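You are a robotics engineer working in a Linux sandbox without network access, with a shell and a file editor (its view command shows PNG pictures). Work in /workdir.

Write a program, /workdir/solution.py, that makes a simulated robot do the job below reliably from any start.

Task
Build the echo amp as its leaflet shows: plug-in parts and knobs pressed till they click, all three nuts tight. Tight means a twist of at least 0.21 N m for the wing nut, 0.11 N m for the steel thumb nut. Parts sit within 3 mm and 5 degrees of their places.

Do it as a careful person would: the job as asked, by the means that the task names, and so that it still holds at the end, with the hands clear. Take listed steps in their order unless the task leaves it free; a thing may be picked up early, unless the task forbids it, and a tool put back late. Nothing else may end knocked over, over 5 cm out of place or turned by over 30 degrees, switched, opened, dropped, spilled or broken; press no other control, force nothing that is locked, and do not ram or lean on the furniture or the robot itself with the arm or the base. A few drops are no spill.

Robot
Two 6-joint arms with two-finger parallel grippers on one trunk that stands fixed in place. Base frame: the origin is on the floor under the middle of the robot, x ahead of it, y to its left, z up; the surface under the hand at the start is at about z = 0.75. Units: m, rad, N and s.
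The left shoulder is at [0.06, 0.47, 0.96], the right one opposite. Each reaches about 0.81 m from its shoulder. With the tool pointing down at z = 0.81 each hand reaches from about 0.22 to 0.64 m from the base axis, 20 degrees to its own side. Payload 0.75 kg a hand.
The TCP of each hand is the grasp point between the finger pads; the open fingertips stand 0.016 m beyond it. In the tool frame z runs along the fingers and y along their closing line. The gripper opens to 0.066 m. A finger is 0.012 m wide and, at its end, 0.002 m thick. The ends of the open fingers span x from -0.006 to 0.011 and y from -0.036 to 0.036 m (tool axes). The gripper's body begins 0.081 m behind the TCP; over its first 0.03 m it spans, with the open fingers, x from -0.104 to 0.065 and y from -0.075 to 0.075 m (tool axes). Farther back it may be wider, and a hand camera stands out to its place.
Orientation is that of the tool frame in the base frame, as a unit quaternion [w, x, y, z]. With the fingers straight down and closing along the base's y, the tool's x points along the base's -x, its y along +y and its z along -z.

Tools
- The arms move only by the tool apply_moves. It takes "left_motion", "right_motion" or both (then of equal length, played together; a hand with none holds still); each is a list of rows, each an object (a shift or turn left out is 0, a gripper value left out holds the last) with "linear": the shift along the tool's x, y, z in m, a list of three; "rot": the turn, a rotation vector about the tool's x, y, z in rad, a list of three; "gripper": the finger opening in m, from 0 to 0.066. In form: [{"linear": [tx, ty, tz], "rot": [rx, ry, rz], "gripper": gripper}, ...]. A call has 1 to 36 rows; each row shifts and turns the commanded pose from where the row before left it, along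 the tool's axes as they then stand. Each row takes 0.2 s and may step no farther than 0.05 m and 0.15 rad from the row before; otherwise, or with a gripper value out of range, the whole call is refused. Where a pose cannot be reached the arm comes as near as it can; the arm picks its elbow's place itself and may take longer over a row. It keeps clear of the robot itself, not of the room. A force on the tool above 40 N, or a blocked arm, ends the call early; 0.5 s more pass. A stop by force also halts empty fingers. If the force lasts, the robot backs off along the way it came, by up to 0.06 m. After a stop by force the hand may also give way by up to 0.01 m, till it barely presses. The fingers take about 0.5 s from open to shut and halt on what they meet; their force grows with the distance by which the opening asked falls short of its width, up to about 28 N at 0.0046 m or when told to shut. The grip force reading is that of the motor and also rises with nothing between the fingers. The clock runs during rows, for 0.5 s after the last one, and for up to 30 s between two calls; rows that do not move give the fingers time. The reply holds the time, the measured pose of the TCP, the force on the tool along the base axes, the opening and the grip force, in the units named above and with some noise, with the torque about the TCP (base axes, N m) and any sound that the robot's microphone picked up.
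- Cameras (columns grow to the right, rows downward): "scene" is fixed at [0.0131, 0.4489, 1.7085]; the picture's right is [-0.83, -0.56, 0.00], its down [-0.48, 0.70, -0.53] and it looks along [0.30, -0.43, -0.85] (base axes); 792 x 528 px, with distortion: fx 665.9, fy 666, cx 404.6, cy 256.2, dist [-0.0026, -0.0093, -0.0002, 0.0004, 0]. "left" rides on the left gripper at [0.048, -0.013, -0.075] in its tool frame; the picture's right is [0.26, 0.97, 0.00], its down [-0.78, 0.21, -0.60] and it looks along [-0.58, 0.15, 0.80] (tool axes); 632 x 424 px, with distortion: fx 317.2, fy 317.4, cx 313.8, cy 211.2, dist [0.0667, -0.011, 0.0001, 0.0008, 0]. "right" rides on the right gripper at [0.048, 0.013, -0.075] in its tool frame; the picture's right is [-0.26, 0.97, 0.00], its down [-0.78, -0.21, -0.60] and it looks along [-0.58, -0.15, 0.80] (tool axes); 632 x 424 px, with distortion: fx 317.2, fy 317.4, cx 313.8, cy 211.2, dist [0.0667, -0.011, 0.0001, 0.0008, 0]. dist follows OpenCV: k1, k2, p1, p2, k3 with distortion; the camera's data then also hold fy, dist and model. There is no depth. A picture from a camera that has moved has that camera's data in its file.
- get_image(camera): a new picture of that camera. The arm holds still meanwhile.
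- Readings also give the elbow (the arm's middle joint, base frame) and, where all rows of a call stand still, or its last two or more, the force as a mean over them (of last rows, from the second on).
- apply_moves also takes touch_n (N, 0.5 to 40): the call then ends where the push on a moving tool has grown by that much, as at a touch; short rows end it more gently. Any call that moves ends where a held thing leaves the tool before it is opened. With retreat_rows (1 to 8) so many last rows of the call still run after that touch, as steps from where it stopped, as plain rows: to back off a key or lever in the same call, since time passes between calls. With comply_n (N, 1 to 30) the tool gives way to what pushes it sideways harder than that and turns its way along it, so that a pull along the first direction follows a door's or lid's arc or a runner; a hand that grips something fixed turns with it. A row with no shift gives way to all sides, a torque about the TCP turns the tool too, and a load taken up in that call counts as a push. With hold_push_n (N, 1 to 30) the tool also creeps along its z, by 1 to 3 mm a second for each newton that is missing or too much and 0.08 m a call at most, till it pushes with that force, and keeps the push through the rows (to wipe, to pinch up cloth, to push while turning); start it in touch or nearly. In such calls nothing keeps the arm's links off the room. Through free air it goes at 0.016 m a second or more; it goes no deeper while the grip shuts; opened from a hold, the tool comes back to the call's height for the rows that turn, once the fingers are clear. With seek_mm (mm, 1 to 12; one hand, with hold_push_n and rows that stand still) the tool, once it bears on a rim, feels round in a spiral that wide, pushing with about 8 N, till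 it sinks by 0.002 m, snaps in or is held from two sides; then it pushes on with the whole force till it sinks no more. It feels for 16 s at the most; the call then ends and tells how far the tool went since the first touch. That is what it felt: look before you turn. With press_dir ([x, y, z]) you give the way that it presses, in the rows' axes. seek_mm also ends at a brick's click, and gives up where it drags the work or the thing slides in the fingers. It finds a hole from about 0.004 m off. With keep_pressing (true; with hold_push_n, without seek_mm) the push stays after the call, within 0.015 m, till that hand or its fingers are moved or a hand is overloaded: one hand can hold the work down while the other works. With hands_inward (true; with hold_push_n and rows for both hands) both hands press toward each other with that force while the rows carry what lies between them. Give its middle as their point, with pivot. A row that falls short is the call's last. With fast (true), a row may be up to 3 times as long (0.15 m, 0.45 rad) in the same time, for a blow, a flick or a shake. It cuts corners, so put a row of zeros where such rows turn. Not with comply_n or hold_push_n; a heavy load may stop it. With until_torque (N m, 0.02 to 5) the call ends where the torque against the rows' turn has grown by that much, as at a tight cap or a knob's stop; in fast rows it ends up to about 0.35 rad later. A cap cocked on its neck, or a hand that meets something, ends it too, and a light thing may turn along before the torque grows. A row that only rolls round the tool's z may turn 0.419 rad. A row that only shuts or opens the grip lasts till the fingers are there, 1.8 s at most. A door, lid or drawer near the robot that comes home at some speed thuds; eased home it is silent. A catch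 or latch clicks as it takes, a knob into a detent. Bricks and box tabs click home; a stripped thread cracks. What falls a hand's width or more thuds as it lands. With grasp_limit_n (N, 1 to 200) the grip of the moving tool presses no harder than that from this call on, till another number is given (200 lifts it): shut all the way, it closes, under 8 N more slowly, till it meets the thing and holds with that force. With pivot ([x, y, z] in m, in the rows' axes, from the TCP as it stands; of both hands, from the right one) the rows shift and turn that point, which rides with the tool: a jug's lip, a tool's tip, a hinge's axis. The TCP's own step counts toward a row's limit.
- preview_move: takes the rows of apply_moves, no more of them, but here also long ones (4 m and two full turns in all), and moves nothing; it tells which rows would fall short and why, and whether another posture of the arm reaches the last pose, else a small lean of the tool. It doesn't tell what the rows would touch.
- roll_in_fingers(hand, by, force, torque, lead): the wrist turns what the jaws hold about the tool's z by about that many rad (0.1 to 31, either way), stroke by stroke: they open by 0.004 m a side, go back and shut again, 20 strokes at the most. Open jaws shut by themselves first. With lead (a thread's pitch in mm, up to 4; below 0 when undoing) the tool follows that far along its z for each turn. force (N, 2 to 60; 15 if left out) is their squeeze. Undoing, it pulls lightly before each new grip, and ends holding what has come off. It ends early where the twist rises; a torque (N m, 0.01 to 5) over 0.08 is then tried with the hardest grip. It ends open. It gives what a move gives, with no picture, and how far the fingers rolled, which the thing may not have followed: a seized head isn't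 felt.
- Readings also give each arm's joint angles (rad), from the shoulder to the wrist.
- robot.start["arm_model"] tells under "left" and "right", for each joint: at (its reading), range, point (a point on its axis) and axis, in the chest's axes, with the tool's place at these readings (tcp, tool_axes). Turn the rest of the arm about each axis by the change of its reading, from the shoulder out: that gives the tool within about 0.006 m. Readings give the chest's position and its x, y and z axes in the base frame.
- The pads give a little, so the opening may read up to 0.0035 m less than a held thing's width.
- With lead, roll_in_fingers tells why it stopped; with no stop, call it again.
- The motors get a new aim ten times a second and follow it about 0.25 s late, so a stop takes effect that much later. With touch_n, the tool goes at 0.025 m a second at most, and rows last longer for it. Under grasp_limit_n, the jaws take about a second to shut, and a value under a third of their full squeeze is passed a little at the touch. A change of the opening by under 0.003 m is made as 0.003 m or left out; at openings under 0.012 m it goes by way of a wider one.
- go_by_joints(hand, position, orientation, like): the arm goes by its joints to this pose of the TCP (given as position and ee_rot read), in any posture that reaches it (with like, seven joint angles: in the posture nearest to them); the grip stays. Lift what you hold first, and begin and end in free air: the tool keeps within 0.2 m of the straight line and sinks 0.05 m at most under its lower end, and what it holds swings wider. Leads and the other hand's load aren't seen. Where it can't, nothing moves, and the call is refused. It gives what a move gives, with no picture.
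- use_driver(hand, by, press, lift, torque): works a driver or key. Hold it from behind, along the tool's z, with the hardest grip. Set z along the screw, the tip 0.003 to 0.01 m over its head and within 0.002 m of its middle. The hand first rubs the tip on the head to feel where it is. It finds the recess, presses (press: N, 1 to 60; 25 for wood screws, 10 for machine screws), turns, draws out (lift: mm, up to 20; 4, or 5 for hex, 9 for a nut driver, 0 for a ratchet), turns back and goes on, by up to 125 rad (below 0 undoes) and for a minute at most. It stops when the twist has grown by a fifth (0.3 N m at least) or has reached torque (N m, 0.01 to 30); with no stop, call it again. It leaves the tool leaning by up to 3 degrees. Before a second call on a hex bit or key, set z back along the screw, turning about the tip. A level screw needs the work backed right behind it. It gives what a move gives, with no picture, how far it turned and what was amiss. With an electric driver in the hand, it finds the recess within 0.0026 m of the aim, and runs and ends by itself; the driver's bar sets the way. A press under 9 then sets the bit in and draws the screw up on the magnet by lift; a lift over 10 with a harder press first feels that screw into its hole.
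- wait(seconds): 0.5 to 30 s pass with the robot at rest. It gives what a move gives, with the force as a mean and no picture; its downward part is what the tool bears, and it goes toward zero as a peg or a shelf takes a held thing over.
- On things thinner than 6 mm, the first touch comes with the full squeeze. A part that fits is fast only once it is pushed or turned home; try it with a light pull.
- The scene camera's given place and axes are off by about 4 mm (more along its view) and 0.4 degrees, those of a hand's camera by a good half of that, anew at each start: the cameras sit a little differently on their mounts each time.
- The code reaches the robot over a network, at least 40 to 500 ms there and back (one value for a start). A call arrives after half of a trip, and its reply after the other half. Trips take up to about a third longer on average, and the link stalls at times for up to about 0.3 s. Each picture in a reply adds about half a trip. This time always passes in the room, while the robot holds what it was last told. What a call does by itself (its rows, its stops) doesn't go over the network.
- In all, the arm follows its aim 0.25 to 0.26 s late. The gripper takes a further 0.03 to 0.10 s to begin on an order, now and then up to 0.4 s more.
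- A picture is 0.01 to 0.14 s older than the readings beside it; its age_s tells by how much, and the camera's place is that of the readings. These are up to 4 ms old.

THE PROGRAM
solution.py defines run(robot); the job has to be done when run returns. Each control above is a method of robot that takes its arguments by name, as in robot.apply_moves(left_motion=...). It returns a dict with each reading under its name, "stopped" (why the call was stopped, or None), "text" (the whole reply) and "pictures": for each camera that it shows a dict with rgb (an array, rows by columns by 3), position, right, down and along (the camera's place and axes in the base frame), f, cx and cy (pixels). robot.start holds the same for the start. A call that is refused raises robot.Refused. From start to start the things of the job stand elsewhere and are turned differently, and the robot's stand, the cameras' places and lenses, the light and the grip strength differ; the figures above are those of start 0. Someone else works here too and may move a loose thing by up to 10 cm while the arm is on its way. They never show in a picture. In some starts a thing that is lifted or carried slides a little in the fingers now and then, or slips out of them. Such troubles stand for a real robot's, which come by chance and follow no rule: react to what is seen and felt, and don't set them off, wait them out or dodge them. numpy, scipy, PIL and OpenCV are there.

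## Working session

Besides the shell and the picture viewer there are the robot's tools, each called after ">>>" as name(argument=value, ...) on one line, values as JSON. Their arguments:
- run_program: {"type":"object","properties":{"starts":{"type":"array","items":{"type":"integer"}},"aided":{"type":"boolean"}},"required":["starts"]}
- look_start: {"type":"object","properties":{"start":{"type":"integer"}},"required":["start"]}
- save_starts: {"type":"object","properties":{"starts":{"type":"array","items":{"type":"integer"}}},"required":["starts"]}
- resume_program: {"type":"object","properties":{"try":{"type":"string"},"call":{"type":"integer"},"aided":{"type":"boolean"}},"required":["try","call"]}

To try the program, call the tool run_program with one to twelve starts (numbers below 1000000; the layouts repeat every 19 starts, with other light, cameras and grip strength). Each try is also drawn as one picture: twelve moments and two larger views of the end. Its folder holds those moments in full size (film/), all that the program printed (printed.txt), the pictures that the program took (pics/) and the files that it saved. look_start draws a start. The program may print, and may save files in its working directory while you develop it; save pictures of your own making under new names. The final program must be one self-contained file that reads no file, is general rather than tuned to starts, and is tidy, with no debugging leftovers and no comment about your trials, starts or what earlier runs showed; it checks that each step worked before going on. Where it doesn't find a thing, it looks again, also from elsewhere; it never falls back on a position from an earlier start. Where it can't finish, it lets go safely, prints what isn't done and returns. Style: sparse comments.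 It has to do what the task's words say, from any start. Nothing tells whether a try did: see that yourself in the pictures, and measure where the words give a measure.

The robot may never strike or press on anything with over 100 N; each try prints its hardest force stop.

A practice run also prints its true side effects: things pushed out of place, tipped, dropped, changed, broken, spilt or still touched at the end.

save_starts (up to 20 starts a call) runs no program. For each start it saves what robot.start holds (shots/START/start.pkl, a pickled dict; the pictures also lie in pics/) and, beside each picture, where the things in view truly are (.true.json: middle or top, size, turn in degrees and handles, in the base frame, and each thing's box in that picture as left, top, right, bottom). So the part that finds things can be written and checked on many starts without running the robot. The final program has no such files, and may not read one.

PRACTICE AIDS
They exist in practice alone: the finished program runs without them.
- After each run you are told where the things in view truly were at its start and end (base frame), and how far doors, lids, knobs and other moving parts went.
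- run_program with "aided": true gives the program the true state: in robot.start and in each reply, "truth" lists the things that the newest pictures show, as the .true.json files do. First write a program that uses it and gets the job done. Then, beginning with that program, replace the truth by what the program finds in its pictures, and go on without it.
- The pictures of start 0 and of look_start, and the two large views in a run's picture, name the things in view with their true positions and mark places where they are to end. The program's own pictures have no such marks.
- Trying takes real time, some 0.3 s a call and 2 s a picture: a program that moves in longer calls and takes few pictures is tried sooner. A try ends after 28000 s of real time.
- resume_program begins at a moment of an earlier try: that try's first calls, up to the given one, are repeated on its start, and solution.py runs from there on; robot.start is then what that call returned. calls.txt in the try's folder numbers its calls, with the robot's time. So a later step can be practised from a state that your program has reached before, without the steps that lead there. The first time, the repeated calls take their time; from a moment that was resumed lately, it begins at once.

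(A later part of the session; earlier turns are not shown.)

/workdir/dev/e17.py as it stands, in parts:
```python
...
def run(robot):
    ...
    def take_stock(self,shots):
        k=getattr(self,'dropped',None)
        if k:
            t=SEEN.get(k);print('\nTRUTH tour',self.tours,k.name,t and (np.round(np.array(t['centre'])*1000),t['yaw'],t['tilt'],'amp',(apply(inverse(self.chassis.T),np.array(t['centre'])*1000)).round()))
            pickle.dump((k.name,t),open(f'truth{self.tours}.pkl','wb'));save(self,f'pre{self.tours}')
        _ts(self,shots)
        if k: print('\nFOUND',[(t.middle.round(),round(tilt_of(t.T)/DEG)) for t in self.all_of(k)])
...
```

>>> run_program(starts=[114,116,118,120,122,124,126,128,129,131], aided=true)

```text
start 114: the program ran to its end; ended at 1072 s after 692 calls; force stops 0; side effects: none; picture: runs/058_start114/film.png
truly, at the start (base frame, m): amplifier chassis middle [0.466, -0.03, 0.786], turned -88.0 degrees; ring transformer middle [0.346, 0.15, 0.763], turned -51.0 degrees; clamp disc middle [0.307, -0.032, 0.754], turned -39.0 degrees; main board middle [0.513, -0.228, 0.764], turned -90.0 degrees; tone board middle [0.512, -0.314, 0.772], turned 0.0 degrees; amplifier hood middle [0.488, 0.214, 0.795], turned 89.0 degrees; wing nut middle [0.394, 0.392, 0.757], turned -120.0 degrees; capacitor middle [0.454, -0.504, 0.758], turned 93.0 degrees; capacitor middle [0.373, -0.202, 0.758], turned 28.0 degrees; heat sink middle [0.578, -0.266, 0.757], turned -21.0 degrees; relay middle [0.313, -0.348, 0.758], turned 6.0 degrees; blue player module middle [0.311, -0.207, 0.769], turned -108.0 degrees; red radio module middle [0.297, -0.25, 0.769], turned -108.0 degrees; flat fuse middle [0.597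, -0.384, 0.753], turned 28.0 degrees; steel thumb nut middle [0.325, -0.513, 0.755], turned -107.0 degrees; steel thumb nut middle [0.387, -0.346, 0.755], turned -18.0 degrees
truly, at the end (base frame, m): amplifier chassis middle [0.324, -0.005, 0.786], turned -89.0 degrees; tone board middle [0.278, -0.005, 0.802], turned -90.0 degrees; amplifier hood middle [0.324, -0.006, 0.802], turned -89.0 degrees; wing nut middle [0.394, 0.392, 0.757], turned -120.0 degrees; capacitor middle [0.454, -0.504, 0.758], turned 93.0 degrees; capacitor middle [0.373, -0.202, 0.758], turned 28.0 degrees; heat sink middle [0.578, -0.266, 0.757], turned -21.0 degrees; relay middle [0.313, -0.348, 0.758], turned 6.0 degrees; blue player module middle [0.311, -0.207, 0.769], turned -108.0 degrees; red radio module middle [0.297, -0.25, 0.769], turned -108.0 degrees; flat fuse middle [0.597, -0.384, 0.753], turned 28.0 degrees; steel thumb nut middle [0.325, -0.513, 0.755], turned -107.0 degrees; steel thumb nut middle [0.387, -0.346, 0.755], turned -18.0 degrees; amplifier knob middle [0.514, 0.354, 0.758], turned -56.0 degrees; amplifier knob middle [0.6, 0.216, 0.758], turned -84.0 degrees; amplifier knob middle [0.511, 0.402, 0.758], turned -126.0 degrees
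#144 v9 s2 dropped [follow:1041 < steer:1831 < travel:1817 <]
#250 v14 s3 dropped [follow:1041 < steer:1831 < travel:1817 <]
#362 v20 s5 dropped [follow:1041 < steer:1831 < travel:1817 <]
#479 v27 s6 dropped [follow:1041 < steer:1831 < travel:1817 <]
#595 v34 s14 dropped [follow:1041 < steer:1831 < travel:1817 <]
undone 0 wall 16 cpu 162
[]

start 116: the program ran to its end; ended at 1038 s after 765 calls; force stops 0; side effects: none; picture: runs/058_start116/film.png
truly, at the start (base frame, m): amplifier chassis middle [0.477, 0.076, 0.786], turned -91.0 degrees; ring transformer middle [0.308, 0.159, 0.763], turned 76.0 degrees; clamp disc middle [0.375, 0.258, 0.754], turned -113.0 degrees; main board middle [0.491, -0.127, 0.764], turned -86.0 degrees; tone board middle [0.326, -0.288, 0.772], turned 88.0 degrees; amplifier hood middle [0.446, 0.42, 0.795], turned 94.0 degrees; wing nut middle [0.465, 0.25, 0.757], turned 121.0 degrees; capacitor middle [0.558, -0.266, 0.758], turned -174.0 degrees; capacitor middle [0.285, -0.352, 0.758], turned 50.0 degrees; heat sink middle [0.432, -0.284, 0.757], turned -163.0 degrees; relay middle [0.544, -0.333, 0.758], turned 80.0 degrees; flat fuse middle [0.311, 0.031, 0.753], turned -166.0 degrees; steel thumb nut middle [0.35, -0.403, 0.755], turned -132.0 degrees; steel thumb nut middle [0.662, -0.366, 0.755], turned 173.0 degrees; amplifier knob middle [0.282, 0.235, 0.758], turned 52.0 degrees; amplifier knob middle [0.621, 0.346, 0.758], turned 56.0 degrees
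truly, at the end (base frame, m): amplifier chassis middle [0.323, 0.053, 0.786], turned -94.0 degrees; tone board middle [0.277, 0.056, 0.802], turned -94.0 degrees; amplifier hood middle [0.323, 0.054, 0.802], turned -94.0 degrees; wing nut middle [0.465, 0.25, 0.757], turned 121.0 degrees; capacitor middle [0.558, -0.266, 0.758], turned -174.0 degrees; capacitor middle [0.285, -0.352, 0.758], turned 50.0 degrees; heat sink middle [0.432, -0.284, 0.757], turned -163.0 degrees; relay middle [0.544, -0.333, 0.758], turned 80.0 degrees; blue player module middle [0.295, -0.086, 0.769], turned -86.0 degrees; red radio module middle [0.299, -0.131, 0.769], turned -86.0 degrees; flat fuse middle [0.365, -0.127, 0.753], turned 1.0 degrees; steel thumb nut middle [0.35, -0.403, 0.755], turned -132.0 degrees; steel thumb nut middle [0.662, -0.366, 0.755], turned 173.0 degrees; amplifier knob middle [0.282, 0.235, 0.758], turned 52.0 degrees; amplifier knob middle [0.621, 0.346, 0.758], turned 56.0 degrees; amplifier knob middle [0.645, 0.483, 0.758], turned 153.0 degrees
#186 v14 s2 dropped [follow:1041 < steer:1831 < travel:1817 <]
#310 v22 s3 dropped [follow:1041 < steer:1831 < travel:1817 <]
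#421 v28 s5 dropped [follow:1041 < steer:1831 < travel:1817 <]
#538 v35 s6 dropped [follow:1041 < steer:1831 < travel:1817 <]
#647 v42 s14 dropped [follow:1041 < steer:1831 < travel:1817 <]
undone 0 wall 15 cpu 165
[]

start 118: the program ran to its end; ended at 1320 s after 883 calls; force stops 0; side effects: none; picture: runs/058_start118/film.png
truly, at the start (base frame, m): amplifier chassis middle [0.442, -0.03, 0.786], turned -88.0 degrees; ring transformer middle [0.339, 0.162, 0.763], turned -15.0 degrees; clamp disc middle [0.31, 0.283, 0.754], turned 98.0 degrees; main board middle [0.524, -0.254, 0.764], turned -86.0 degrees; tone board middle [0.591, -0.453, 0.772], turned 98.0 degrees; amplifier hood middle [0.459, 0.225, 0.795], turned -91.0 degrees; wing nut middle [0.584, 0.219, 0.757], turned 106.0 degrees; capacitor middle [0.323, -0.131, 0.758], turned 48.0 degrees; capacitor middle [0.598, -0.287, 0.758], turned 45.0 degrees; heat sink middle [0.437, -0.39, 0.757], turned -167.0 degrees; relay middle [0.329, -0.223, 0.758], turned 87.0 degrees; blue player module middle [0.388, -0.224, 0.769], turned -92.0 degrees; red radio module middle [0.386, -0.269, 0.769], turned -92.0 degrees; flat fuse middle [0.319, -0.36, 0.753], turned -77.0 degrees; steel thumb nut middle [0.54, -0.111, 0.755], turned -130.0 degrees; steel thumb nut middle [0.549, -0.488, 0.755], turned 160.0 degrees
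truly, at the end (base frame, m): amplifier chassis middle [0.329, 0.001, 0.786], turned -88.0 degrees; ring transformer middle [0.357, 0.064, 0.77], turned -96.0 degrees; clamp disc middle [0.357, 0.064, 0.787], turned 126.0 degrees; main board middle [0.36, -0.032, 0.77], turned -88.0 degrees; tone board middle [0.283, 0.0, 0.802], turned -88.0 degrees; amplifier hood middle [0.424, 0.073, 0.812], turned -93.0 degrees; wing nut middle [0.584, 0.219, 0.757], turned 106.0 degrees; capacitor middle [0.305, -0.28, 0.758], turned -105.0 degrees; capacitor middle [0.598, -0.287, 0.758], turned 45.0 degrees; heat sink middle [0.437, -0.39, 0.757], turned -167.0 degrees; relay middle [0.329, -0.223, 0.758], turned 87.0 degrees; blue player module middle [0.388, -0.224, 0.769], turned -92.0 degrees; red radio module middle [0.386, -0.269, 0.769], turned -92.0 degrees; flat fuse middle [0.319, -0.36, 0.753], turned -77.0 degrees; steel thumb nut middle [0.54, -0.111, 0.755], turned -130.0 degrees; steel thumb nut middle [0.549, -0.488, 0.755], turned 160.0 degrees
#339 v15 s3 dropped [follow:1041 < steer:1831 < travel:1817 <]
#455 v21 s5 dropped [follow:1041 < steer:1831 < travel:1817 <]
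#573 v28 s6 dropped [follow:1041 < steer:1831 < travel:1817 <]
#681 v35 s14 dropped [follow:1041 < steer:1831 < travel:1817 <]
#751 v35 s14 the hood is not where it was [lose:1570 < check:1887 < take:1890 < lif]
#816 v35 s14 no way to bring the hood to its place [plan:2048 < lift:2082 < fetch:2101 < ins]
SKIP hood
undone 0 wall 18 cpu 199
[]

start 120: the program ran to its end; ended at 1097 s after 781 calls; force stops 0; side effects: none; picture: runs/058_start120/film.png
truly, at the start (base frame, m): amplifier chassis middle [0.504, -0.016, 0.786], turned -99.0 degrees; ring transformer middle [0.36, 0.205, 0.763], turned -21.0 degrees; clamp disc middle [0.489, 0.401, 0.754], turned -152.0 degrees; main board middle [0.556, -0.227, 0.764], turned -94.0 degrees; tone board middle [0.369, -0.483, 0.775], turned 94.0 degrees; amplifier hood middle [0.533, 0.239, 0.795], turned -91.0 degrees; wing nut middle [0.416, 0.334, 0.757], turned 25.0 degrees; capacitor middle [0.552, -0.429, 0.758], turned -139.0 degrees; capacitor middle [0.498, -0.348, 0.758], turned -6.0 degrees; heat sink middle [0.677, -0.468, 0.757], turned -121.0 degrees; relay middle [0.435, -0.444, 0.758], turned -157.0 degrees; blue player module middle [0.366, -0.234, 0.769], turned -64.0 degrees; red radio module middle [0.386, -0.274, 0.769], turned -64.0 degrees; flat fuse middle [0.33, -0.404, 0.753], turned -6.0 degrees; steel thumb nut middle [0.488, -0.171, 0.755], turned 86.0 degrees; steel thumb nut middle [0.386, -0.369, 0.755], turned -94.0 degrees
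truly, at the end (base frame, m): amplifier chassis middle [0.365, -0.01, 0.786], turned -96.0 degrees; tone board middle [0.319, -0.006, 0.802], turned -96.0 degrees; amplifier hood middle [0.366, -0.011, 0.802], turned -96.0 degrees; wing nut middle [0.416, 0.334, 0.757], turned 25.0 degrees; capacitor middle [0.552, -0.429, 0.758], turned -139.0 degrees; capacitor middle [0.498, -0.348, 0.758], turned -6.0 degrees; heat sink middle [0.677, -0.468, 0.757], turned -121.0 degrees; relay middle [0.435, -0.444, 0.758], turned -157.0 degrees; blue player module middle [0.366, -0.234, 0.769], turned -64.0 degrees; red radio module middle [0.386, -0.274, 0.769], turned -64.0 degrees; flat fuse middle [0.33, -0.404, 0.753], turned -6.0 degrees; steel thumb nut middle [0.488, -0.171, 0.755], turned 86.0 degrees; steel thumb nut middle [0.386, -0.369, 0.755], turned -94.0 degrees; amplifier knob middle [0.424, 0.407, 0.758], turned -146.0 degrees; amplifier knob middle [0.696, 0.401, 0.758], turned -165.0 degrees; amplifier knob middle [0.679, 0.287, 0.758], turned -42.0 degrees
#205 v13 s2 dropped [follow:1041 < steer:1831 < travel:1817 <]
#313 v18 s3 dropped [follow:1041 < steer:1831 < travel:1817 <]
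#435 v24 s5 dropped [follow:1041 < steer:1831 < travel:1817 <]
#550 v31 s6 dropped [follow:1041 < steer:1831 < travel:1817 <]
#660 v38 s14 dropped [follow:1041 < steer:1831 < travel:1817 <]
undone 0 wall 16 cpu 162
[]

start 122: the program ran to its end; ended at 1239 s after 873 calls; force stops 0; side effects: none; picture: runs/058_start122/film.png
truly, at the start (base frame, m): amplifier chassis middle [0.463, 0.06, 0.786], turned -88.0 degrees; ring transformer middle [0.308, 0.195, 0.763], turned -32.0 degrees; clamp disc middle [0.302, 0.328, 0.754], turned -61.0 degrees; main board middle [0.489, -0.137, 0.764], turned -89.0 degrees; tone board middle [0.61, -0.268, 0.772], turned 113.0 degrees; amplifier hood middle [0.483, 0.332, 0.795], turned -90.0 degrees; wing nut middle [0.376, 0.361, 0.757], turned 13.0 degrees; capacitor middle [0.325, -0.363, 0.758], turned 49.0 degrees; capacitor middle [0.378, -0.299, 0.758], turned -107.0 degrees; heat sink middle [0.395, -0.38, 0.757], turned 96.0 degrees; relay middle [0.485, -0.244, 0.758], turned -154.0 degrees; blue player module middle [0.342, -0.133, 0.769], turned -101.0 degrees; red radio module middle [0.333, -0.177, 0.769], turned -101.0 degrees; flat fuse middle [0.529, -0.257, 0.753], turned -120.0 degrees; steel thumb nut middle [0.407, -0.076, 0.755], turned 117.0 degrees; steel thumb nut middle [0.526, -0.326, 0.755], turned 55.0 degrees
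truly, at the end (base frame, m): amplifier chassis middle [0.324, 0.012, 0.786], turned -90.0 degrees; tone board middle [0.451, -0.227, 0.765], turned 150.0 degrees; amplifier hood middle [0.323, 0.012, 0.802], turned -90.0 degrees; wing nut middle [0.376, 0.361, 0.757], turned 13.0 degrees; capacitor middle [0.325, -0.363, 0.758], turned 49.0 degrees; capacitor middle [0.378, -0.299, 0.758], turned -107.0 degrees; heat sink middle [0.395, -0.38, 0.757], turned 96.0 degrees; relay middle [0.489, -0.252, 0.759], turned -162.0 degrees; blue player module middle [0.342, -0.133, 0.769], turned -101.0 degrees; red radio module middle [0.333, -0.177, 0.769], turned -101.0 degrees; flat fuse middle [0.529, -0.257, 0.753], turned -120.0 degrees; steel thumb nut middle [0.404, -0.24, 0.755], turned 116.0 degrees; steel thumb nut middle [0.526, -0.326, 0.755], turned 55.0 degrees; amplifier knob middle [0.403, 0.474, 0.758], turned -124.0 degrees; amplifier knob middle [0.287, 0.421, 0.758], turned -30.0 degrees; short white lead middle [0.313, -0.485, 0.752]
#339 v16 s3 dropped [follow:1041 < steer:1831 < travel:1817 <]
#454 v22 s5 dropped [follow:1041 < steer:1831 < travel:1817 <]
#521 v22 s5 no way to bring the tone board to its place [plan:2048 < lift:2082 < fetch:2101 < ins]
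#586 v22 s5 no way to bring the tone board to its place [plan:2048 < lift:2082 < fetch:2101 < ins]
SKIP tone board
#666 v24 s6 dropped [follow:1041 < steer:1831 < travel:1817 <]
#777 v31 s14 dropped [follow:1041 < steer:1831 < travel:1817 <]
undone 0 wall 17 cpu 175
[]

start 124: the program ran to its end; ended at 1244 s after 746 calls; force stops 0; side effects: none; picture: runs/058_start124/film.png
truly, at the start (base frame, m): amplifier chassis middle [0.447, 0.032, 0.786], turned -80.0 degrees; ring transformer middle [0.311, 0.087, 0.763], turned 99.0 degrees; clamp disc middle [0.59, 0.309, 0.754], turned 168.0 degrees; main board middle [0.501, -0.203, 0.764], turned -92.0 degrees; tone board middle [0.58, -0.314, 0.772], turned -7.0 degrees; amplifier hood middle [0.44, 0.267, 0.795], turned -87.0 degrees; wing nut middle [0.303, 0.178, 0.757], turned -149.0 degrees; capacitor middle [0.543, -0.363, 0.758], turned -84.0 degrees; capacitor middle [0.628, -0.433, 0.758], turned 117.0 degrees; heat sink middle [0.462, -0.331, 0.757], turned 156.0 degrees; relay middle [0.325, -0.398, 0.758], turned 126.0 degrees; blue player module middle [0.357, -0.15, 0.769], turned -76.0 degrees; red radio module middle [0.368, -0.193, 0.769], turned -76.0 degrees; flat fuse middle [0.285, -0.066, 0.753], turned -26.0 degrees; steel thumb nut middle [0.404, -0.341, 0.755], turned 81.0 degrees; steel thumb nut middle [0.273, -0.243, 0.755], turned -88.0 degrees
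truly, at the end (base frame, m): amplifier chassis middle [0.346, 0.007, 0.786], turned -80.0 degrees; ring transformer middle [0.354, 0.142, 0.778], turned 155.0 degrees; clamp disc middle [0.577, 0.296, 0.754], turned 172.0 degrees; main board middle [0.501, -0.203, 0.764], turned -92.0 degrees; tone board middle [0.58, -0.314, 0.772], turned -7.0 degrees; amplifier hood middle [0.441, 0.272, 0.795], turned -88.0 degrees; wing nut middle [0.303, 0.178, 0.757], turned -149.0 degrees; capacitor middle [0.543, -0.363, 0.758], turned -84.0 degrees; capacitor middle [0.628, -0.433, 0.758], turned 117.0 degrees; heat sink middle [0.462, -0.331, 0.757], turned 156.0 degrees; relay middle [0.325, -0.398, 0.758], turned 126.0 degrees; blue player module middle [0.357, -0.15, 0.769], turned -76.0 degrees; red radio module middle [0.368, -0.193, 0.769], turned -76.0 degrees; flat fuse middle [0.291, -0.18, 0.753], turned 15.0 degrees; steel thumb nut middle [0.404, -0.341, 0.755], turned 81.0 degrees; steel thumb nut middle [0.273, -0.243, 0.755], turned -88.0 degrees
#134 v1 s0 stopped in row 4 (left hand): the held thing left the t [call:1023 < follow:1041 < steer:1831 < t]
#223 v5 s0 the ring transformer is not where it was [lose:1570 < check:1887 < take:1890 < lif]
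#298 v6 s0 the ring transformer is not in the fingers as it was [check_grip:1915 < lift:2090 < clear_away]
#470 v18 s2 dropped [follow:1041 < steer:1831 < travel:1817 <]
SKIP ring transformer
#614 v19 s3 dropped [follow:1041 < steer:1831 < travel:1817 <]
#739 v19 s2 no ring transformer is in sight [pick:2338 < fill:2346 < work:2383]
undone 5 wall 17 cpu 177
[]

start 126: the program ran to its end; ended at 1960 s after 1196 calls; force stops 0; side effects: none; picture: runs/058_start126/film.png
truly, at the start (base frame, m): amplifier chassis middle [0.516, 0.053, 0.786], turned -91.0 degrees; ring transformer middle [0.356, 0.069, 0.763], turned 174.0 degrees; clamp disc middle [0.376, 0.474, 0.754], turned -57.0 degrees; main board middle [0.547, -0.132, 0.764], turned -85.0 degrees; tone board middle [0.665, -0.269, 0.772], turned -2.0 degrees; amplifier hood middle [0.495, 0.331, 0.795], turned -89.0 degrees; wing nut middle [0.612, 0.434, 0.757], turned -24.0 degrees; capacitor middle [0.347, -0.143, 0.758], turned 160.0 degrees; capacitor middle [0.579, -0.32, 0.758], turned -24.0 degrees; heat sink middle [0.663, -0.36, 0.757], turned 155.0 degrees; relay middle [0.325, -0.069, 0.758], turned -118.0 degrees; blue player module middle [0.424, -0.102, 0.769], turned -92.0 degrees; red radio module middle [0.422, -0.147, 0.769], turned -92.0 degrees; flat fuse middle [0.481, -0.229, 0.753], turned 91.0 degrees; steel thumb nut middle [0.557, -0.262, 0.755], turned 127.0 degrees; steel thumb nut middle [0.482, -0.382, 0.755], turned -57.0 degrees
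truly, at the end (base frame, m): amplifier chassis middle [0.367, 0.04, 0.786], turned -92.0 degrees; clamp disc middle [0.442, 0.188, 0.754], turned 14.0 degrees; main board middle [0.544, -0.133, 0.764], turned -87.0 degrees; amplifier hood middle [0.39, 0.051, 0.814], turned -86.0 degrees; wing nut middle [0.612, 0.434, 0.757], turned -24.0 degrees; capacitor middle [0.347, -0.143, 0.758], turned 160.0 degrees; capacitor middle [0.579, -0.32, 0.758], turned -24.0 degrees; heat sink middle [0.663, -0.36, 0.757], turned 155.0 degrees; relay middle [0.334, -0.208, 0.758], turned -30.0 degrees; blue player module middle [0.424, -0.102, 0.769], turned -92.0 degrees; red radio module middle [0.422, -0.147, 0.769], turned -92.0 degrees; flat fuse middle [0.481, -0.229, 0.753], turned 91.0 degrees; steel thumb nut middle [0.557, -0.262, 0.755], turned 127.0 degrees; steel thumb nut middle [0.482, -0.382, 0.755], turned -57.0 degrees; amplifier knob middle [0.506, 0.515, 0.758], turned 134.0 degrees; amplifier knob middle [0.396, 0.205, 0.758], turned 23.0 degrees
#815 v33 s6 the main board is not in the fingers as it was [check_grip:1915 < enter:2122 < insert:21]
#907 v37 s6 the main board is not in the fingers as it was [check_grip:1915 < enter:2122 < insert:21]
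SKIP main board
#998 v40 s14 dropped [follow:1041 < steer:1831 < travel:1817 <]
#1064 v40 s14 no way to bring the hood to its place [plan:2048 < lift:2082 < fetch:2101 < ins]
#1129 v40 s14 no way to bring the hood to its place [plan:2048 < lift:2082 < fetch:2101 < ins]
SKIP hood
undone 0 wall 21 cpu 208
['#182 v14 s2 the ring transformer is not where it was [lose:1570 < check:1887 < take:1890 < lif]', '#470 v23 s3 the grip missed the clamp disc [take:1902 < lift:2088 < fetch:2101 < ins]', '#547 v23 s3 the grip missed the clamp disc [take:1902 < lift:2088 < fetch:2101 < ins]', 'SKIP clamp disc']

start 128: the program ran to its end; ended at 584 s after 367 calls; force stops 0; side effects: none; picture: runs/058_start128/film.png
truly, at the start (base frame, m): amplifier chassis middle [0.418, 0.112, 0.786], turned 174.0 degrees; ring transformer middle [0.398, 0.256, 0.763], turned 147.0 degrees; clamp disc middle [0.379, 0.436, 0.754], turned -127.0 degrees; main board middle [0.573, -0.077, 0.764], turned -85.0 degrees; tone board middle [0.578, -0.334, 0.772], turned 173.0 degrees; amplifier hood middle [0.53, 0.376, 0.795], turned -93.0 degrees; wing nut middle [0.327, 0.318, 0.757], turned 43.0 degrees; capacitor middle [0.495, -0.197, 0.758], turned -7.0 degrees; capacitor middle [0.334, -0.04, 0.758], turned -130.0 degrees; heat sink middle [0.583, -0.2, 0.757], turned 21.0 degrees; relay middle [0.561, 0.103, 0.758], turned -9.0 degrees; blue player module middle [0.418, -0.043, 0.769], turned -87.0 degrees; red radio module middle [0.42, -0.088, 0.769], turned -87.0 degrees; flat fuse middle [0.455, -0.276, 0.753], turned 99.0 degrees; steel thumb nut middle [0.557, 0.05, 0.755], turned 179.0 degrees; steel thumb nut middle [0.443, -0.338, 0.755], turned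 119.0 degrees
truly, at the end (base frame, m): amplifier chassis middle [0.407, 0.128, 0.786], turned 175.0 degrees; ring transformer middle [0.442, 0.132, 0.78], turned -178.0 degrees; clamp disc middle [0.412, 0.265, 0.754], turned -96.0 degrees; main board middle [0.573, -0.077, 0.764], turned -85.0 degrees; tone board middle [0.578, -0.334, 0.772], turned 173.0 degrees; amplifier hood middle [0.53, 0.376, 0.795], turned -93.0 degrees; wing nut middle [0.327, 0.318, 0.757], turned 43.0 degrees; capacitor middle [0.495, -0.197, 0.758], turned -7.0 degrees; capacitor middle [0.334, -0.04, 0.758], turned -130.0 degrees; heat sink middle [0.583, -0.2, 0.757], turned 21.0 degrees; relay middle [0.561, 0.103, 0.758], turned -9.0 degrees; blue player module middle [0.418, -0.043, 0.769], turned -87.0 degrees; red radio module middle [0.42, -0.088, 0.769], turned -87.0 degrees; flat fuse middle [0.455, -0.276, 0.753], turned 99.0 degrees; steel thumb nut middle [0.557, 0.05, 0.755], turned 179.0 degrees; steel thumb nut middle [0.443, -0.338, 0.755], turned 119.0 degrees
#98 v4 s2 dropped [follow:1041 < steer:1831 < travel:1817 <]
SKIP ring transformer
#237 v5 s3 dropped [follow:1041 < steer:1831 < travel:1817 <]
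#302 v5 s2 no ring transformer is in sight [pick:2338 < fill:2346 < work:2383]
SKIP ring transformer
#367 v5 s2 <core.Kind object at 0x7fe880f54f50> [work:2383]
CRASH KeyError(<core.Kind object at 0x7fe880f54f50>)work:2383 < build:2395
undone 4 wall 11 cpu 120
[]

start 129: the program ran to its end; ended at 569 s after 412 calls; force stops 0; side effects: none; picture: runs/058_start129/film.png
truly, at the start (base frame, m): amplifier chassis middle [0.424, -0.052, 0.786], turned 87.0 degrees; ring transformer middle [0.334, 0.144, 0.763], turned 13.0 degrees; clamp disc middle [0.297, -0.076, 0.754], turned -146.0 degrees; main board middle [0.504, -0.266, 0.764], turned -92.0 degrees; tone board middle [0.366, -0.479, 0.772], turned 90.0 degrees; amplifier hood middle [0.46, 0.178, 0.795], turned -86.0 degrees; wing nut middle [0.432, 0.346, 0.757], turned 133.0 degrees; capacitor middle [0.518, -0.44, 0.758], turned -159.0 degrees; capacitor middle [0.391, -0.204, 0.758], turned -141.0 degrees; heat sink middle [0.314, -0.54, 0.757], turned 81.0 degrees; relay middle [0.593, -0.434, 0.758], turned 101.0 degrees; blue player module middle [0.362, -0.264, 0.769], turned -103.0 degrees; red radio module middle [0.352, -0.308, 0.769], turned -103.0 degrees; flat fuse middle [0.474, -0.403, 0.753], turned -59.0 degrees; steel thumb nut middle [0.442, -0.455, 0.755], turned -155.0 degrees; steel thumb nut middle [0.278, -0.387, 0.755], turned 114.0 degrees
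truly, at the end (base frame, m): amplifier chassis middle [0.335, -0.041, 0.786], turned 87.0 degrees; ring transformer middle [0.3, 0.024, 0.785], turned -52.0 degrees; clamp disc middle [0.304, -0.196, 0.754], turned -117.0 degrees; main board middle [0.504, -0.266, 0.764], turned -92.0 degrees; tone board middle [0.366, -0.479, 0.772], turned 90.0 degrees; amplifier hood middle [0.46, 0.178, 0.795], turned -86.0 degrees; wing nut middle [0.432, 0.346, 0.757], turned 133.0 degrees; capacitor middle [0.518, -0.44, 0.758], turned -159.0 degrees; capacitor middle [0.391, -0.204, 0.758], turned -141.0 degrees; relay middle [0.593, -0.434, 0.758], turned 101.0 degrees; blue player module middle [0.362, -0.264, 0.769], turned -103.0 degrees; red radio module middle [0.352, -0.308, 0.769], turned -103.0 degrees; flat fuse middle [0.474, -0.403, 0.753], turned -59.0 degrees; steel thumb nut middle [0.442, -0.455, 0.755], turned -155.0 degrees; steel thumb nut middle [0.278, -0.387, 0.755], turned 114.0 degrees; amplifier knob middle [0.517, 0.328, 0.758], turned 178.0 degrees
#139 v8 s2 dropped [follow:1041 < steer:1831 < travel:1817 <]
SKIP ring transformer
#281 v9 s3 dropped [follow:1041 < steer:1831 < travel:1817 <]
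#347 v9 s2 no ring transformer is in sight [pick:2338 < fill:2346 < work:2383]
SKIP ring transformer
#412 v9 s2 <core.Kind object at 0x7f779e0e4f50> [work:2383]
CRASH KeyError(<core.Kind object at 0x7f779e0e4f50>)work:2383 < build:2395
undone 4 wall 11 cpu 120
[]

start 131: the program ran to its end; ended at 675 s after 486 calls; force stops 0; side effects: none; picture: runs/058_start131/film.png
truly, at the start (base frame, m): amplifier chassis middle [0.454, -0.015, 0.786], turned -101.0 degrees; ring transformer middle [0.31, 0.021, 0.763], turned 6.0 degrees; clamp disc middle [0.469, 0.393, 0.754], turned 159.0 degrees; main board middle [0.497, -0.22, 0.764], turned -103.0 degrees; tone board middle [0.363, -0.296, 0.772], turned 171.0 degrees; amplifier hood middle [0.461, 0.237, 0.795], turned -86.0 degrees; wing nut middle [0.632, 0.268, 0.757], turned 142.0 degrees; capacitor middle [0.425, -0.478, 0.758], turned -10.0 degrees; capacitor middle [0.616, -0.304, 0.758], turned -45.0 degrees; heat sink middle [0.348, -0.4, 0.757], turned 133.0 degrees; relay middle [0.569, -0.284, 0.758], turned 109.0 degrees; blue player module middle [0.312, -0.104, 0.769], turned -108.0 degrees; red radio module middle [0.299, -0.146, 0.769], turned -108.0 degrees; flat fuse middle [0.342, -0.516, 0.753], turned 71.0 degrees; steel thumb nut middle [0.596, -0.357, 0.755], turned -53.0 degrees; steel thumb nut middle [0.533, -0.363, 0.755], turned -48.0 degrees
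truly, at the end (base frame, m): amplifier chassis middle [0.425, 0.0, 0.786], turned -100.0 degrees; ring transformer middle [0.416, 0.046, 0.77], turned -8.0 degrees; clamp disc middle [0.469, 0.393, 0.754], turned 159.0 degrees; main board middle [0.497, -0.22, 0.764], turned -103.0 degrees; tone board middle [0.363, -0.296, 0.772], turned 171.0 degrees; amplifier hood middle [0.461, 0.237, 0.795], turned -86.0 degrees; wing nut middle [0.632, 0.268, 0.757], turned 142.0 degrees; capacitor middle [0.425, -0.478, 0.758], turned -10.0 degrees; heat sink middle [0.348, -0.4, 0.757], turned 133.0 degrees; relay middle [0.569, -0.284, 0.758], turned 109.0 degrees; blue player module middle [0.312, -0.103, 0.769], turned -108.0 degrees; red radio module middle [0.298, -0.146, 0.769], turned -108.0 degrees; flat fuse middle [0.342, -0.516, 0.753], turned 71.0 degrees; steel thumb nut middle [0.596, -0.357, 0.755], turned -53.0 degrees; steel thumb nut middle [0.533, -0.363, 0.755], turned -48.0 degrees; amplifier knob middle [0.592, 0.327, 0.758], turned 162.0 degrees
#157 v11 s2 dropped [follow:1041 < steer:1831 < travel:1817 <]
SKIP ring transformer
#355 v18 s3 dropped [follow:1041 < steer:1831 < travel:1817 <]
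#421 v18 s2 no ring transformer is in sight [pick:2338 < fill:2346 < work:2383]
SKIP ring transformer
#486 v18 s2 <core.Kind object at 0x7f5b851ccf50> [work:2383]
CRASH KeyError(<core.Kind object at 0x7f5b851ccf50>)work:2383 < build:2395
undone 4 wall 13 cpu 127
[]
```

```bash
cd /workdir/dev; for s in 114 116 118 120 122 124 126 128 129 131; do echo "== $s"; grep -h "^DROP\|^TRUTH\|^FOUND\|^FAIL F" ../runs/058_start$s/log.txt | sed -e 's/array//g; s/\.,/,/g; s/\.\]/]/g; s/  */ /g; s/FAIL Failed(\(.*\)).*/ X \1/' | tr '\n' ' ' | sed -e 's/DROP/\n/g; s/TRUTH tour/|/g; s/ transformer//g; s/clamp //g; s/ board//g' | cut -c1-330; echo; done
```

```text
== 114

 ring 0.94 [356. 52. 855] | 2 ring (([374, 168, 763]), 123.0, 180, 'amp', ([-174, 50, 12])) FOUND [(([376, 166, 763]), 0)] 
 disc 0.66 [374. 125. 864] | 3 disc (([372, 209, 754]), 106.0, 0, 'amp', ([-215, 48, 4])) FOUND [(([374, 207, 754]), 1)] 
 tone 0.16 [ 495. -318. 890] | 4 tone (([ 509, -315, 772]), -1.0, 0, 'amp', ([310, 181, 22])) FOUND [(([ 510, -318, 772]), 0)] 
 main 0.29 [ 467. -144. 833] | 5 main (([ 512, -229, 764]), -89.0, 0, 'amp', ([224, 185, 14])) FOUND [(([ 513, -232, 764]), 0)] 
 hood 0.7 [451. 151. 996] | 6 hood (([452, 163, 795]), 119.0, 0, 'amp', ([-169, 128, 45])) FOUND [(([454, 161, 795]), 0)] 

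== 116

 ring 0.78 [369. 123. 860] | 2 ring (([362, 186, 763]), 113.0, 0, 'amp', ([-138, 22, 13])) FOUND [(([370, 182, 763]), 1)] 
 disc 0.66 [379. 154. 861] | 3 disc (([377, 183, 754]), -81.0, 0, 'amp', ([-137, 37, 4])) FOUND [(([384, 179, 754]), 1)] 
 tone 0.18 [ 334. -270. 896] | 4 tone (([ 328, -287, 772]), 88.0, 0, 'amp', ([336, 23, 23])) FOUND [(([ 331, -290, 773]), 0)] 
 main 0.27 [ 463. -101. 827] | 5 main (([ 487, -129, 764]), -86.0, 0, 'amp', ([167, 170, 15])) FOUND [(([ 491, -134, 763]), 0)] 
 hood 0.9 [426. 177. 994] | 6 hood (([418, 213, 802]), -12.0, 5, 'amp', ([-169, 75, 52])) FOUND [(([426, 208, 801]), 5)] 

== 118

 ring 0.68 [354. 88. 898] | 2 ring (([351, 181, 763]), -33.0, 0, 'amp', ([-178, 32, 12])) FOUND [(([346, 182, 764]), 1)] | 3 ring (([349, 181, 763]), -35.0, 0, 'amp', ([-178, 30, 12])) FOUND [(([345, 182, 764]), 1)] 
 disc 0.27 [319. 259. 867] | 4 disc (([311, 281, 754]), 98.0, 0, 'amp', ([-279, -5, 3])) FOUND [(([306, 283, 754]), 1)] 
 tone 0.21 [ 478. -467. 863] | 5 tone (([ 527, -453, 772]), 85.0, 0, 'amp', ([462, 188, 21])) FOUND [(([ 524, -452, 772]), 0)] 
 main 0.56 [410. -73. 828] | 6 main (([ 474, -160, 753]), -93.0, 0, 'amp', ([167, 144, 3])) FOUND [(([ 470, -159, 754]), 0)] 
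 hood 0.6 [389. 71. 990] | 7 hood (([424, 73, 812]), -93.0, 14, 'amp', ([-67, 102, 62])) FOUND [(([429, 73, 795]), 5)]  X 'the hood is not where it was' | 8 hood (([424, 73, 812]), -93.0, 14, 'amp', ([-68, 101, 62])) FOUND [(([420, 74, 810]), 15)]  X 'no way to bring the hood to its place' | 9 hood (([424, 73, 812]), -93.0, 14, 

== 120

 ring 0.56 [392. 120. 904] | 2 ring (([386, 151, 763]), -3.0, 0, 'amp', ([-157, 9, 13])) FOUND [(([383, 156, 763]), 1)] 
 disc 0.32 [493. 350. 903] | 3 disc (([503, 369, 754]), -144.0, 0, 'amp', ([-384, 107, 3])) FOUND [(([496, 377, 754]), 1)] 
 tone 0.95 [ 460. -268. 911] | 4 tone (([ 470, -297, 785]), 12.0, 4, 'amp', ([282, 129, 36])) FOUND [(([ 475, -290, 784]), 4)] 
 main 0.19 [ 543. -208. 825] | 5 main (([ 552, -227, 764]), -95.0, 0, 'amp', ([206, 205, 15])) FOUND [(([ 556, -218, 764]), 0)] 
 hood 0.85 [382. 39. 986] | 6 hood (([419, 51, 811]), -87.0, 8, 'amp', ([-60, 50, 61])) FOUND [(([417, 56, 809]), 8)] 

== 122

 ring 0.59 [345. 120. 901] | 2 ring (([331, 155, 763]), -18.0, 0, 'amp', ([-142, 6, 13])) FOUND [(([334, 157, 764]), 0)]  X 'the ring is not where it was' | 3 ring (([316, 226, 763]), -14.0, 0, 'amp', ([-213, -8, 13])) FOUND [(([318, 227, 763]), 1)] 
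 disc 0.28 [341. 261. 842] | 4 disc (([333, 281, 754]), -50.0, 0, 'amp', ([-268, 9, 4])) FOUND [(([334, 282, 754]), 1)] 
 tone 0.89 [ 450. -120. 884] | 5 tone (([ 461, -200, 766]), 178.0, 123, 'amp', ([215, 130, 16])) FOUND [(([ 466, -199, 766]), 118)]  X 'no way to bring the tone to its place' | 6 tone (([ 461, -200, 766]), 178.0, 123, 'amp', ([215, 130, 17])) FOUND [(([ 467, -199, 766]), 119)]  X 'no way to bring the tone to its place' | 7 tone 
 main 0.27 [ 472. -126. 822] | 8 main (([ 481, -139, 764]), -88.0, 0, 'amp', ([154, 151, 15])) FOUND [(([ 486, -136, 764]), 0)] 
 hood 0.31 [486. 263. 996] | 9 hood (([485, 302, 795]), -89.0, 0, 'amp', ([-287, 161, 45])) FOUND [(([487, 305, 794]), 0)] 

== 124
 X 'the ring is not where it was'  X 'the ring is not in the fingers as it was' 
 ring 0.89 [363. 72. 854] | 6 ring (([354, 142, 778]), 155.0, 90, 'amp', ([-131, 35, 28])) FOUND [] | 7 ring (([354, 142, 778]), 155.0, 90, 'amp', ([-131, 35, 28])) FOUND [] 
 disc 0.32 [543. 229. 856] | 8 disc (([577, 296, 754]), 172.0, 0, 'amp', ([-244, 281, 4])) FOUND [] | 9 disc (([577, 296, 754]), 172.0, 0, 'amp', ([-244, 281, 4])) FOUND []  X 'no ring is in sight' 

== 126
 X 'the ring is not where it was' 
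 ring 0.5 [395. 223. 870] | 3 ring (([382, 271, 763]), -163.0, 0, 'amp', ([-233, 6, 13])) FOUND [(([381, 268, 763]), 2)] 
 disc 0.79 [424. 152. 859] | 4 disc (([442, 167, 754]), 17.0, 180, 'amp', ([-132, 70, 4])) FOUND [(([441, 165, 760]), 1)]  X 'the grip missed the disc' | 5 disc (([445, 167, 754]), 16.0, 180, 'amp', ([-132, 73, 4])) FOUND [(([443, 165, 761]), 0)]  X 'the grip missed the disc' | 6 disc (([443, 167, 754]), 15.0, 180, 'amp', ([-132
 tone 0.92 [366. -32. 894] | 7 tone (([375, -31, 787]), -53.0, 19, 'amp', ([69, 12, 37])) FOUND [] 
 main 0.22 [ 543. -148. 849] | 8 main (([ 542, -135, 764]), -85.0, 0, 'amp', ([165, 184, 14])) FOUND [(([ 540, -137, 764]), 0)]  X 'the main is not in the fingers as it was' | 9 main (([ 544, -133, 764]), -86.0, 0, 'amp', ([163, 186, 14])) FOUND [(([ 542, -136, 764]), 0)]  X 'the main is not in the fingers as it was' | 10 main (
 hood 0.87 [371. 32. 967] | 11 hood (([390, 51, 814]), -86.0, 12, 'amp', ([-14, 24, 64])) FOUND [(([389, 48, 811]), 12)]  X 'no way to bring the hood to its place' | 12 hood (([390, 51, 814]), -86.0, 12, 'amp', ([-14, 24, 64])) FOUND [(([389, 48, 812]), 12)]  X 'no way to bring the hood to its place' | 13 hood (([390, 51, 814]),

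== 128

 ring 0.78 [452. 102. 853] | 2 ring (([442, 132, 780]), -178.0, 23, 'amp', ([-36, -6, 30])) FOUND [] | 3 ring (([442, 132, 780]), -178.0, 23, 'amp', ([-36, -7, 30])) FOUND [] 
 disc 0.54 [402. 211. 845] | 4 disc (([412, 265, 754]), -96.0, 0, 'amp', ([ 6, -136, 4])) FOUND [(([410, 265, 754]), 2)]  X 'no ring is in sight' | 5 disc (([412, 265, 754]), -96.0, 0, 'amp', ([ 6, -136, 4])) FOUND [(([410, 265, 754]), 2)] 

== 129

 ring 0.94 [325. -4. 902] | 2 ring (([300, 24, 785]), -52.0, 90, 'amp', ([64, 36, 34])) FOUND [] | 3 ring (([300, 24, 785]), -52.0, 90, 'amp', ([61, 38, 35])) FOUND [] 
 disc 0.43 [ 306. -185. 900] | 4 disc (([ 304, -196, 754]), -117.0, 0, 'amp', ([-159, 18, 4])) FOUND [(([ 304, -194, 753]), 1)]  X 'no ring is in sight' | 5 disc (([ 304, -196, 754]), -117.0, 0, 'amp', ([-159, 21, 4])) FOUND [(([ 304, -194, 754]), 1)] 

== 131

 ring 0.86 [453. 34. 867] | 2 ring (([408, 20, 770]), -3.0, 0, 'amp', ([-45, -15, 20])) FOUND [] | 3 ring (([408, 20, 770]), -3.0, 0, 'amp', ([-44, -16, 20])) FOUND [] 
 disc 0.21 [472. 350. 904] | 4 disc (([469, 393, 754]), 159.0, 0, 'amp', ([-398, -21, 4])) FOUND [(([465, 390, 754]), 1)]  X 'no ring is in sight' | 5 disc (([469, 393, 754]), 159.0, 0, 'amp', ([-398, -21, 4])) FOUND [(([465, 390, 753]), 1)] 
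```

```bash
cd /workdir/dev; grep -v "^SAVED\|^TRUTH\|^FOUND\|^$\|^Setback" ../runs/058_start126/log.txt | grep -A14 "===== 6" | sed -n 8,36p | cut -c1-150; echo; grep -v "^SAVED\|^TRUTH\|^FOUND\|^$\|^Setback" ../runs/058_start124/log.txt | sed -n 2,32p | cut -c1-150; grep -h "slid" ../runs/058*/log.txt | tr '\n' ' '
```

```text
===== 6 main board
PLAN main board right grip 117 56.0 tilt 8 at [ 540. -137.  761.] stop None cost 1.6 0.0s
  v30 r|chass 0.91/552 0.2 0.0
  v31 r|main  0.73/503 1.1 0.6
  v32 r|chass 0.88/159 0.1 0.0|main  NO 0.26/203 0.0 0.0
FAIL Failed('the main board is not in the fingers as it was') check_grip:1915 < enter:2122 < insert:2165 < fill:2351 < work:2383
  v33 r|main  0.84/595 1.7 0.9
===== 6 main board
PLAN main board right grip 117 56.0 tilt 8 at [ 542. -136.  761.] stop None cost 1.6 0.0s
  v34 r|chass 0.90/561 0.2 0.0
  v35 r|main  0.72/497 1.3 0.8
  v36 r|chass 0.86/135 0.2 0.0|main  NO 0.24/189 0.0 0.0
FAIL Failed('the main board is not in the fingers as it was') check_grip:1915 < enter:2122 < insert:2165 < fill:2351 < work:2383
  v37 r|main  0.80/568 0.9 0.6
===== 14 hood
PLAN hood left grip 0 9 tilt 0 at [495. 329. 750.] stop None cost 0.0 0.0s
  v38 l|chass 0.84/509 0.1 0.0
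  v39 l|hood 0.96/68 1.5 0.5
DROP hood 0.87 [371.  32. 967.]
FAIL Stopped('dropped') follow:1041 < steer:1831 < travel:1817 < enter:2121 < insert:2165 < fill:2351 < work:2383
   unconfirmed chassis [False, False, False, False]
   unconfirmed chassis [False, False]

   berth [-100.  -30.    0.] 9.5 ['ring transformer', 'fuse']
PLAN ring transformer left grip 0 56 tilt 1 at [307.  87. 750.] stop (array([300., 340., 750.]), 0) cost 4.1 0.2s
  v0 l|ring  0.92/109 0.6 0.4
    #134 ap t=242.1 stopped in row 4 (left hand): the held thing left the tool; the commanded pose is now the  []
FAIL Stopped('stopped in row 4 (left hand): the held thing left the tool; the commanded pose is now the measured one') call:1023 < follow:1041 < steer
|ring 1.36* 0.47 0.16 0.11
   berth [-100.  -30.    0.] 9.5 ['fuse', 'ring transformer']
  v1 r top fuse [0.3] 0.82
PLAN fuse right grip 27 19.0 tilt 0 at [286. -59. 752.] stop (array([ 288., -172.,  752.]), 90) cost 3.6 0.8s
  v2 r|fuse 0.83/56 0.3 3.0
  v3 r|fuse 0.82/49 0.3 5.4
  v4 r|fuse 0.81/84 1.7 0.1
PLAN ring transformer left grip 0 56 tilt 1 at [308.  90. 750.] stop (array([300., 340., 750.]), 0) cost 4.1 0.1s
FAIL Failed('the ring transformer is not where it was') lose:1570 < check:1887 < take:1890 < lift:2088 < clear_away:2066 < make_room:2321 < work:2381
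|ring 1.52* 0.39 0.15
   berth [-100.  -30.    0.] 8.5 ['ring transformer']
PLAN ring transformer right grip 0 56 tilt 8 at [311.  39. 747.] stop (array([ 310., -300.,  750.]), 0) cost 4.3 0.2s
  v5 r|ring  NO 0.17/20 0.0 0.0
FAIL Failed('the ring transformer is not in the fingers as it was') check_grip:1915 < lift:2090 < clear_away:2066 < make_room:2321 < work:2381
|ring 1.36* 0.55 0.12
   berth [-100.  -30.    0.] 8.5 ['ring transformer']
PLAN ring transformer left grip 0 56 tilt 2 at [313.  39. 750.] stop (array([300., 340., 750.]), 0) cost 4.3 0.1s
  v6 l|ring  0.92/109 0.8 0.5
  v7 l|ring  0.93/111 0.2 0.2
  v8 l|ring  0.91/105 4.4 0.3
  v9 l|chass 0.89/196 2.5 0.4
   haul left [-100.  -30.    0.] [ 0.  -0.1  0.1] 7.8
  v10 l|chass 0.89/189 1.5 0.8
   haul left [-33.  -2.   0.] [ 0.  -0.2  2.3] 7.8
  v11 l|chass 0.90/180 1.3 0.3
   haul left [19. 12.  0.] [ 0.1 -0.4  2.4] 7.8
   slid 3.5 14.4 
```

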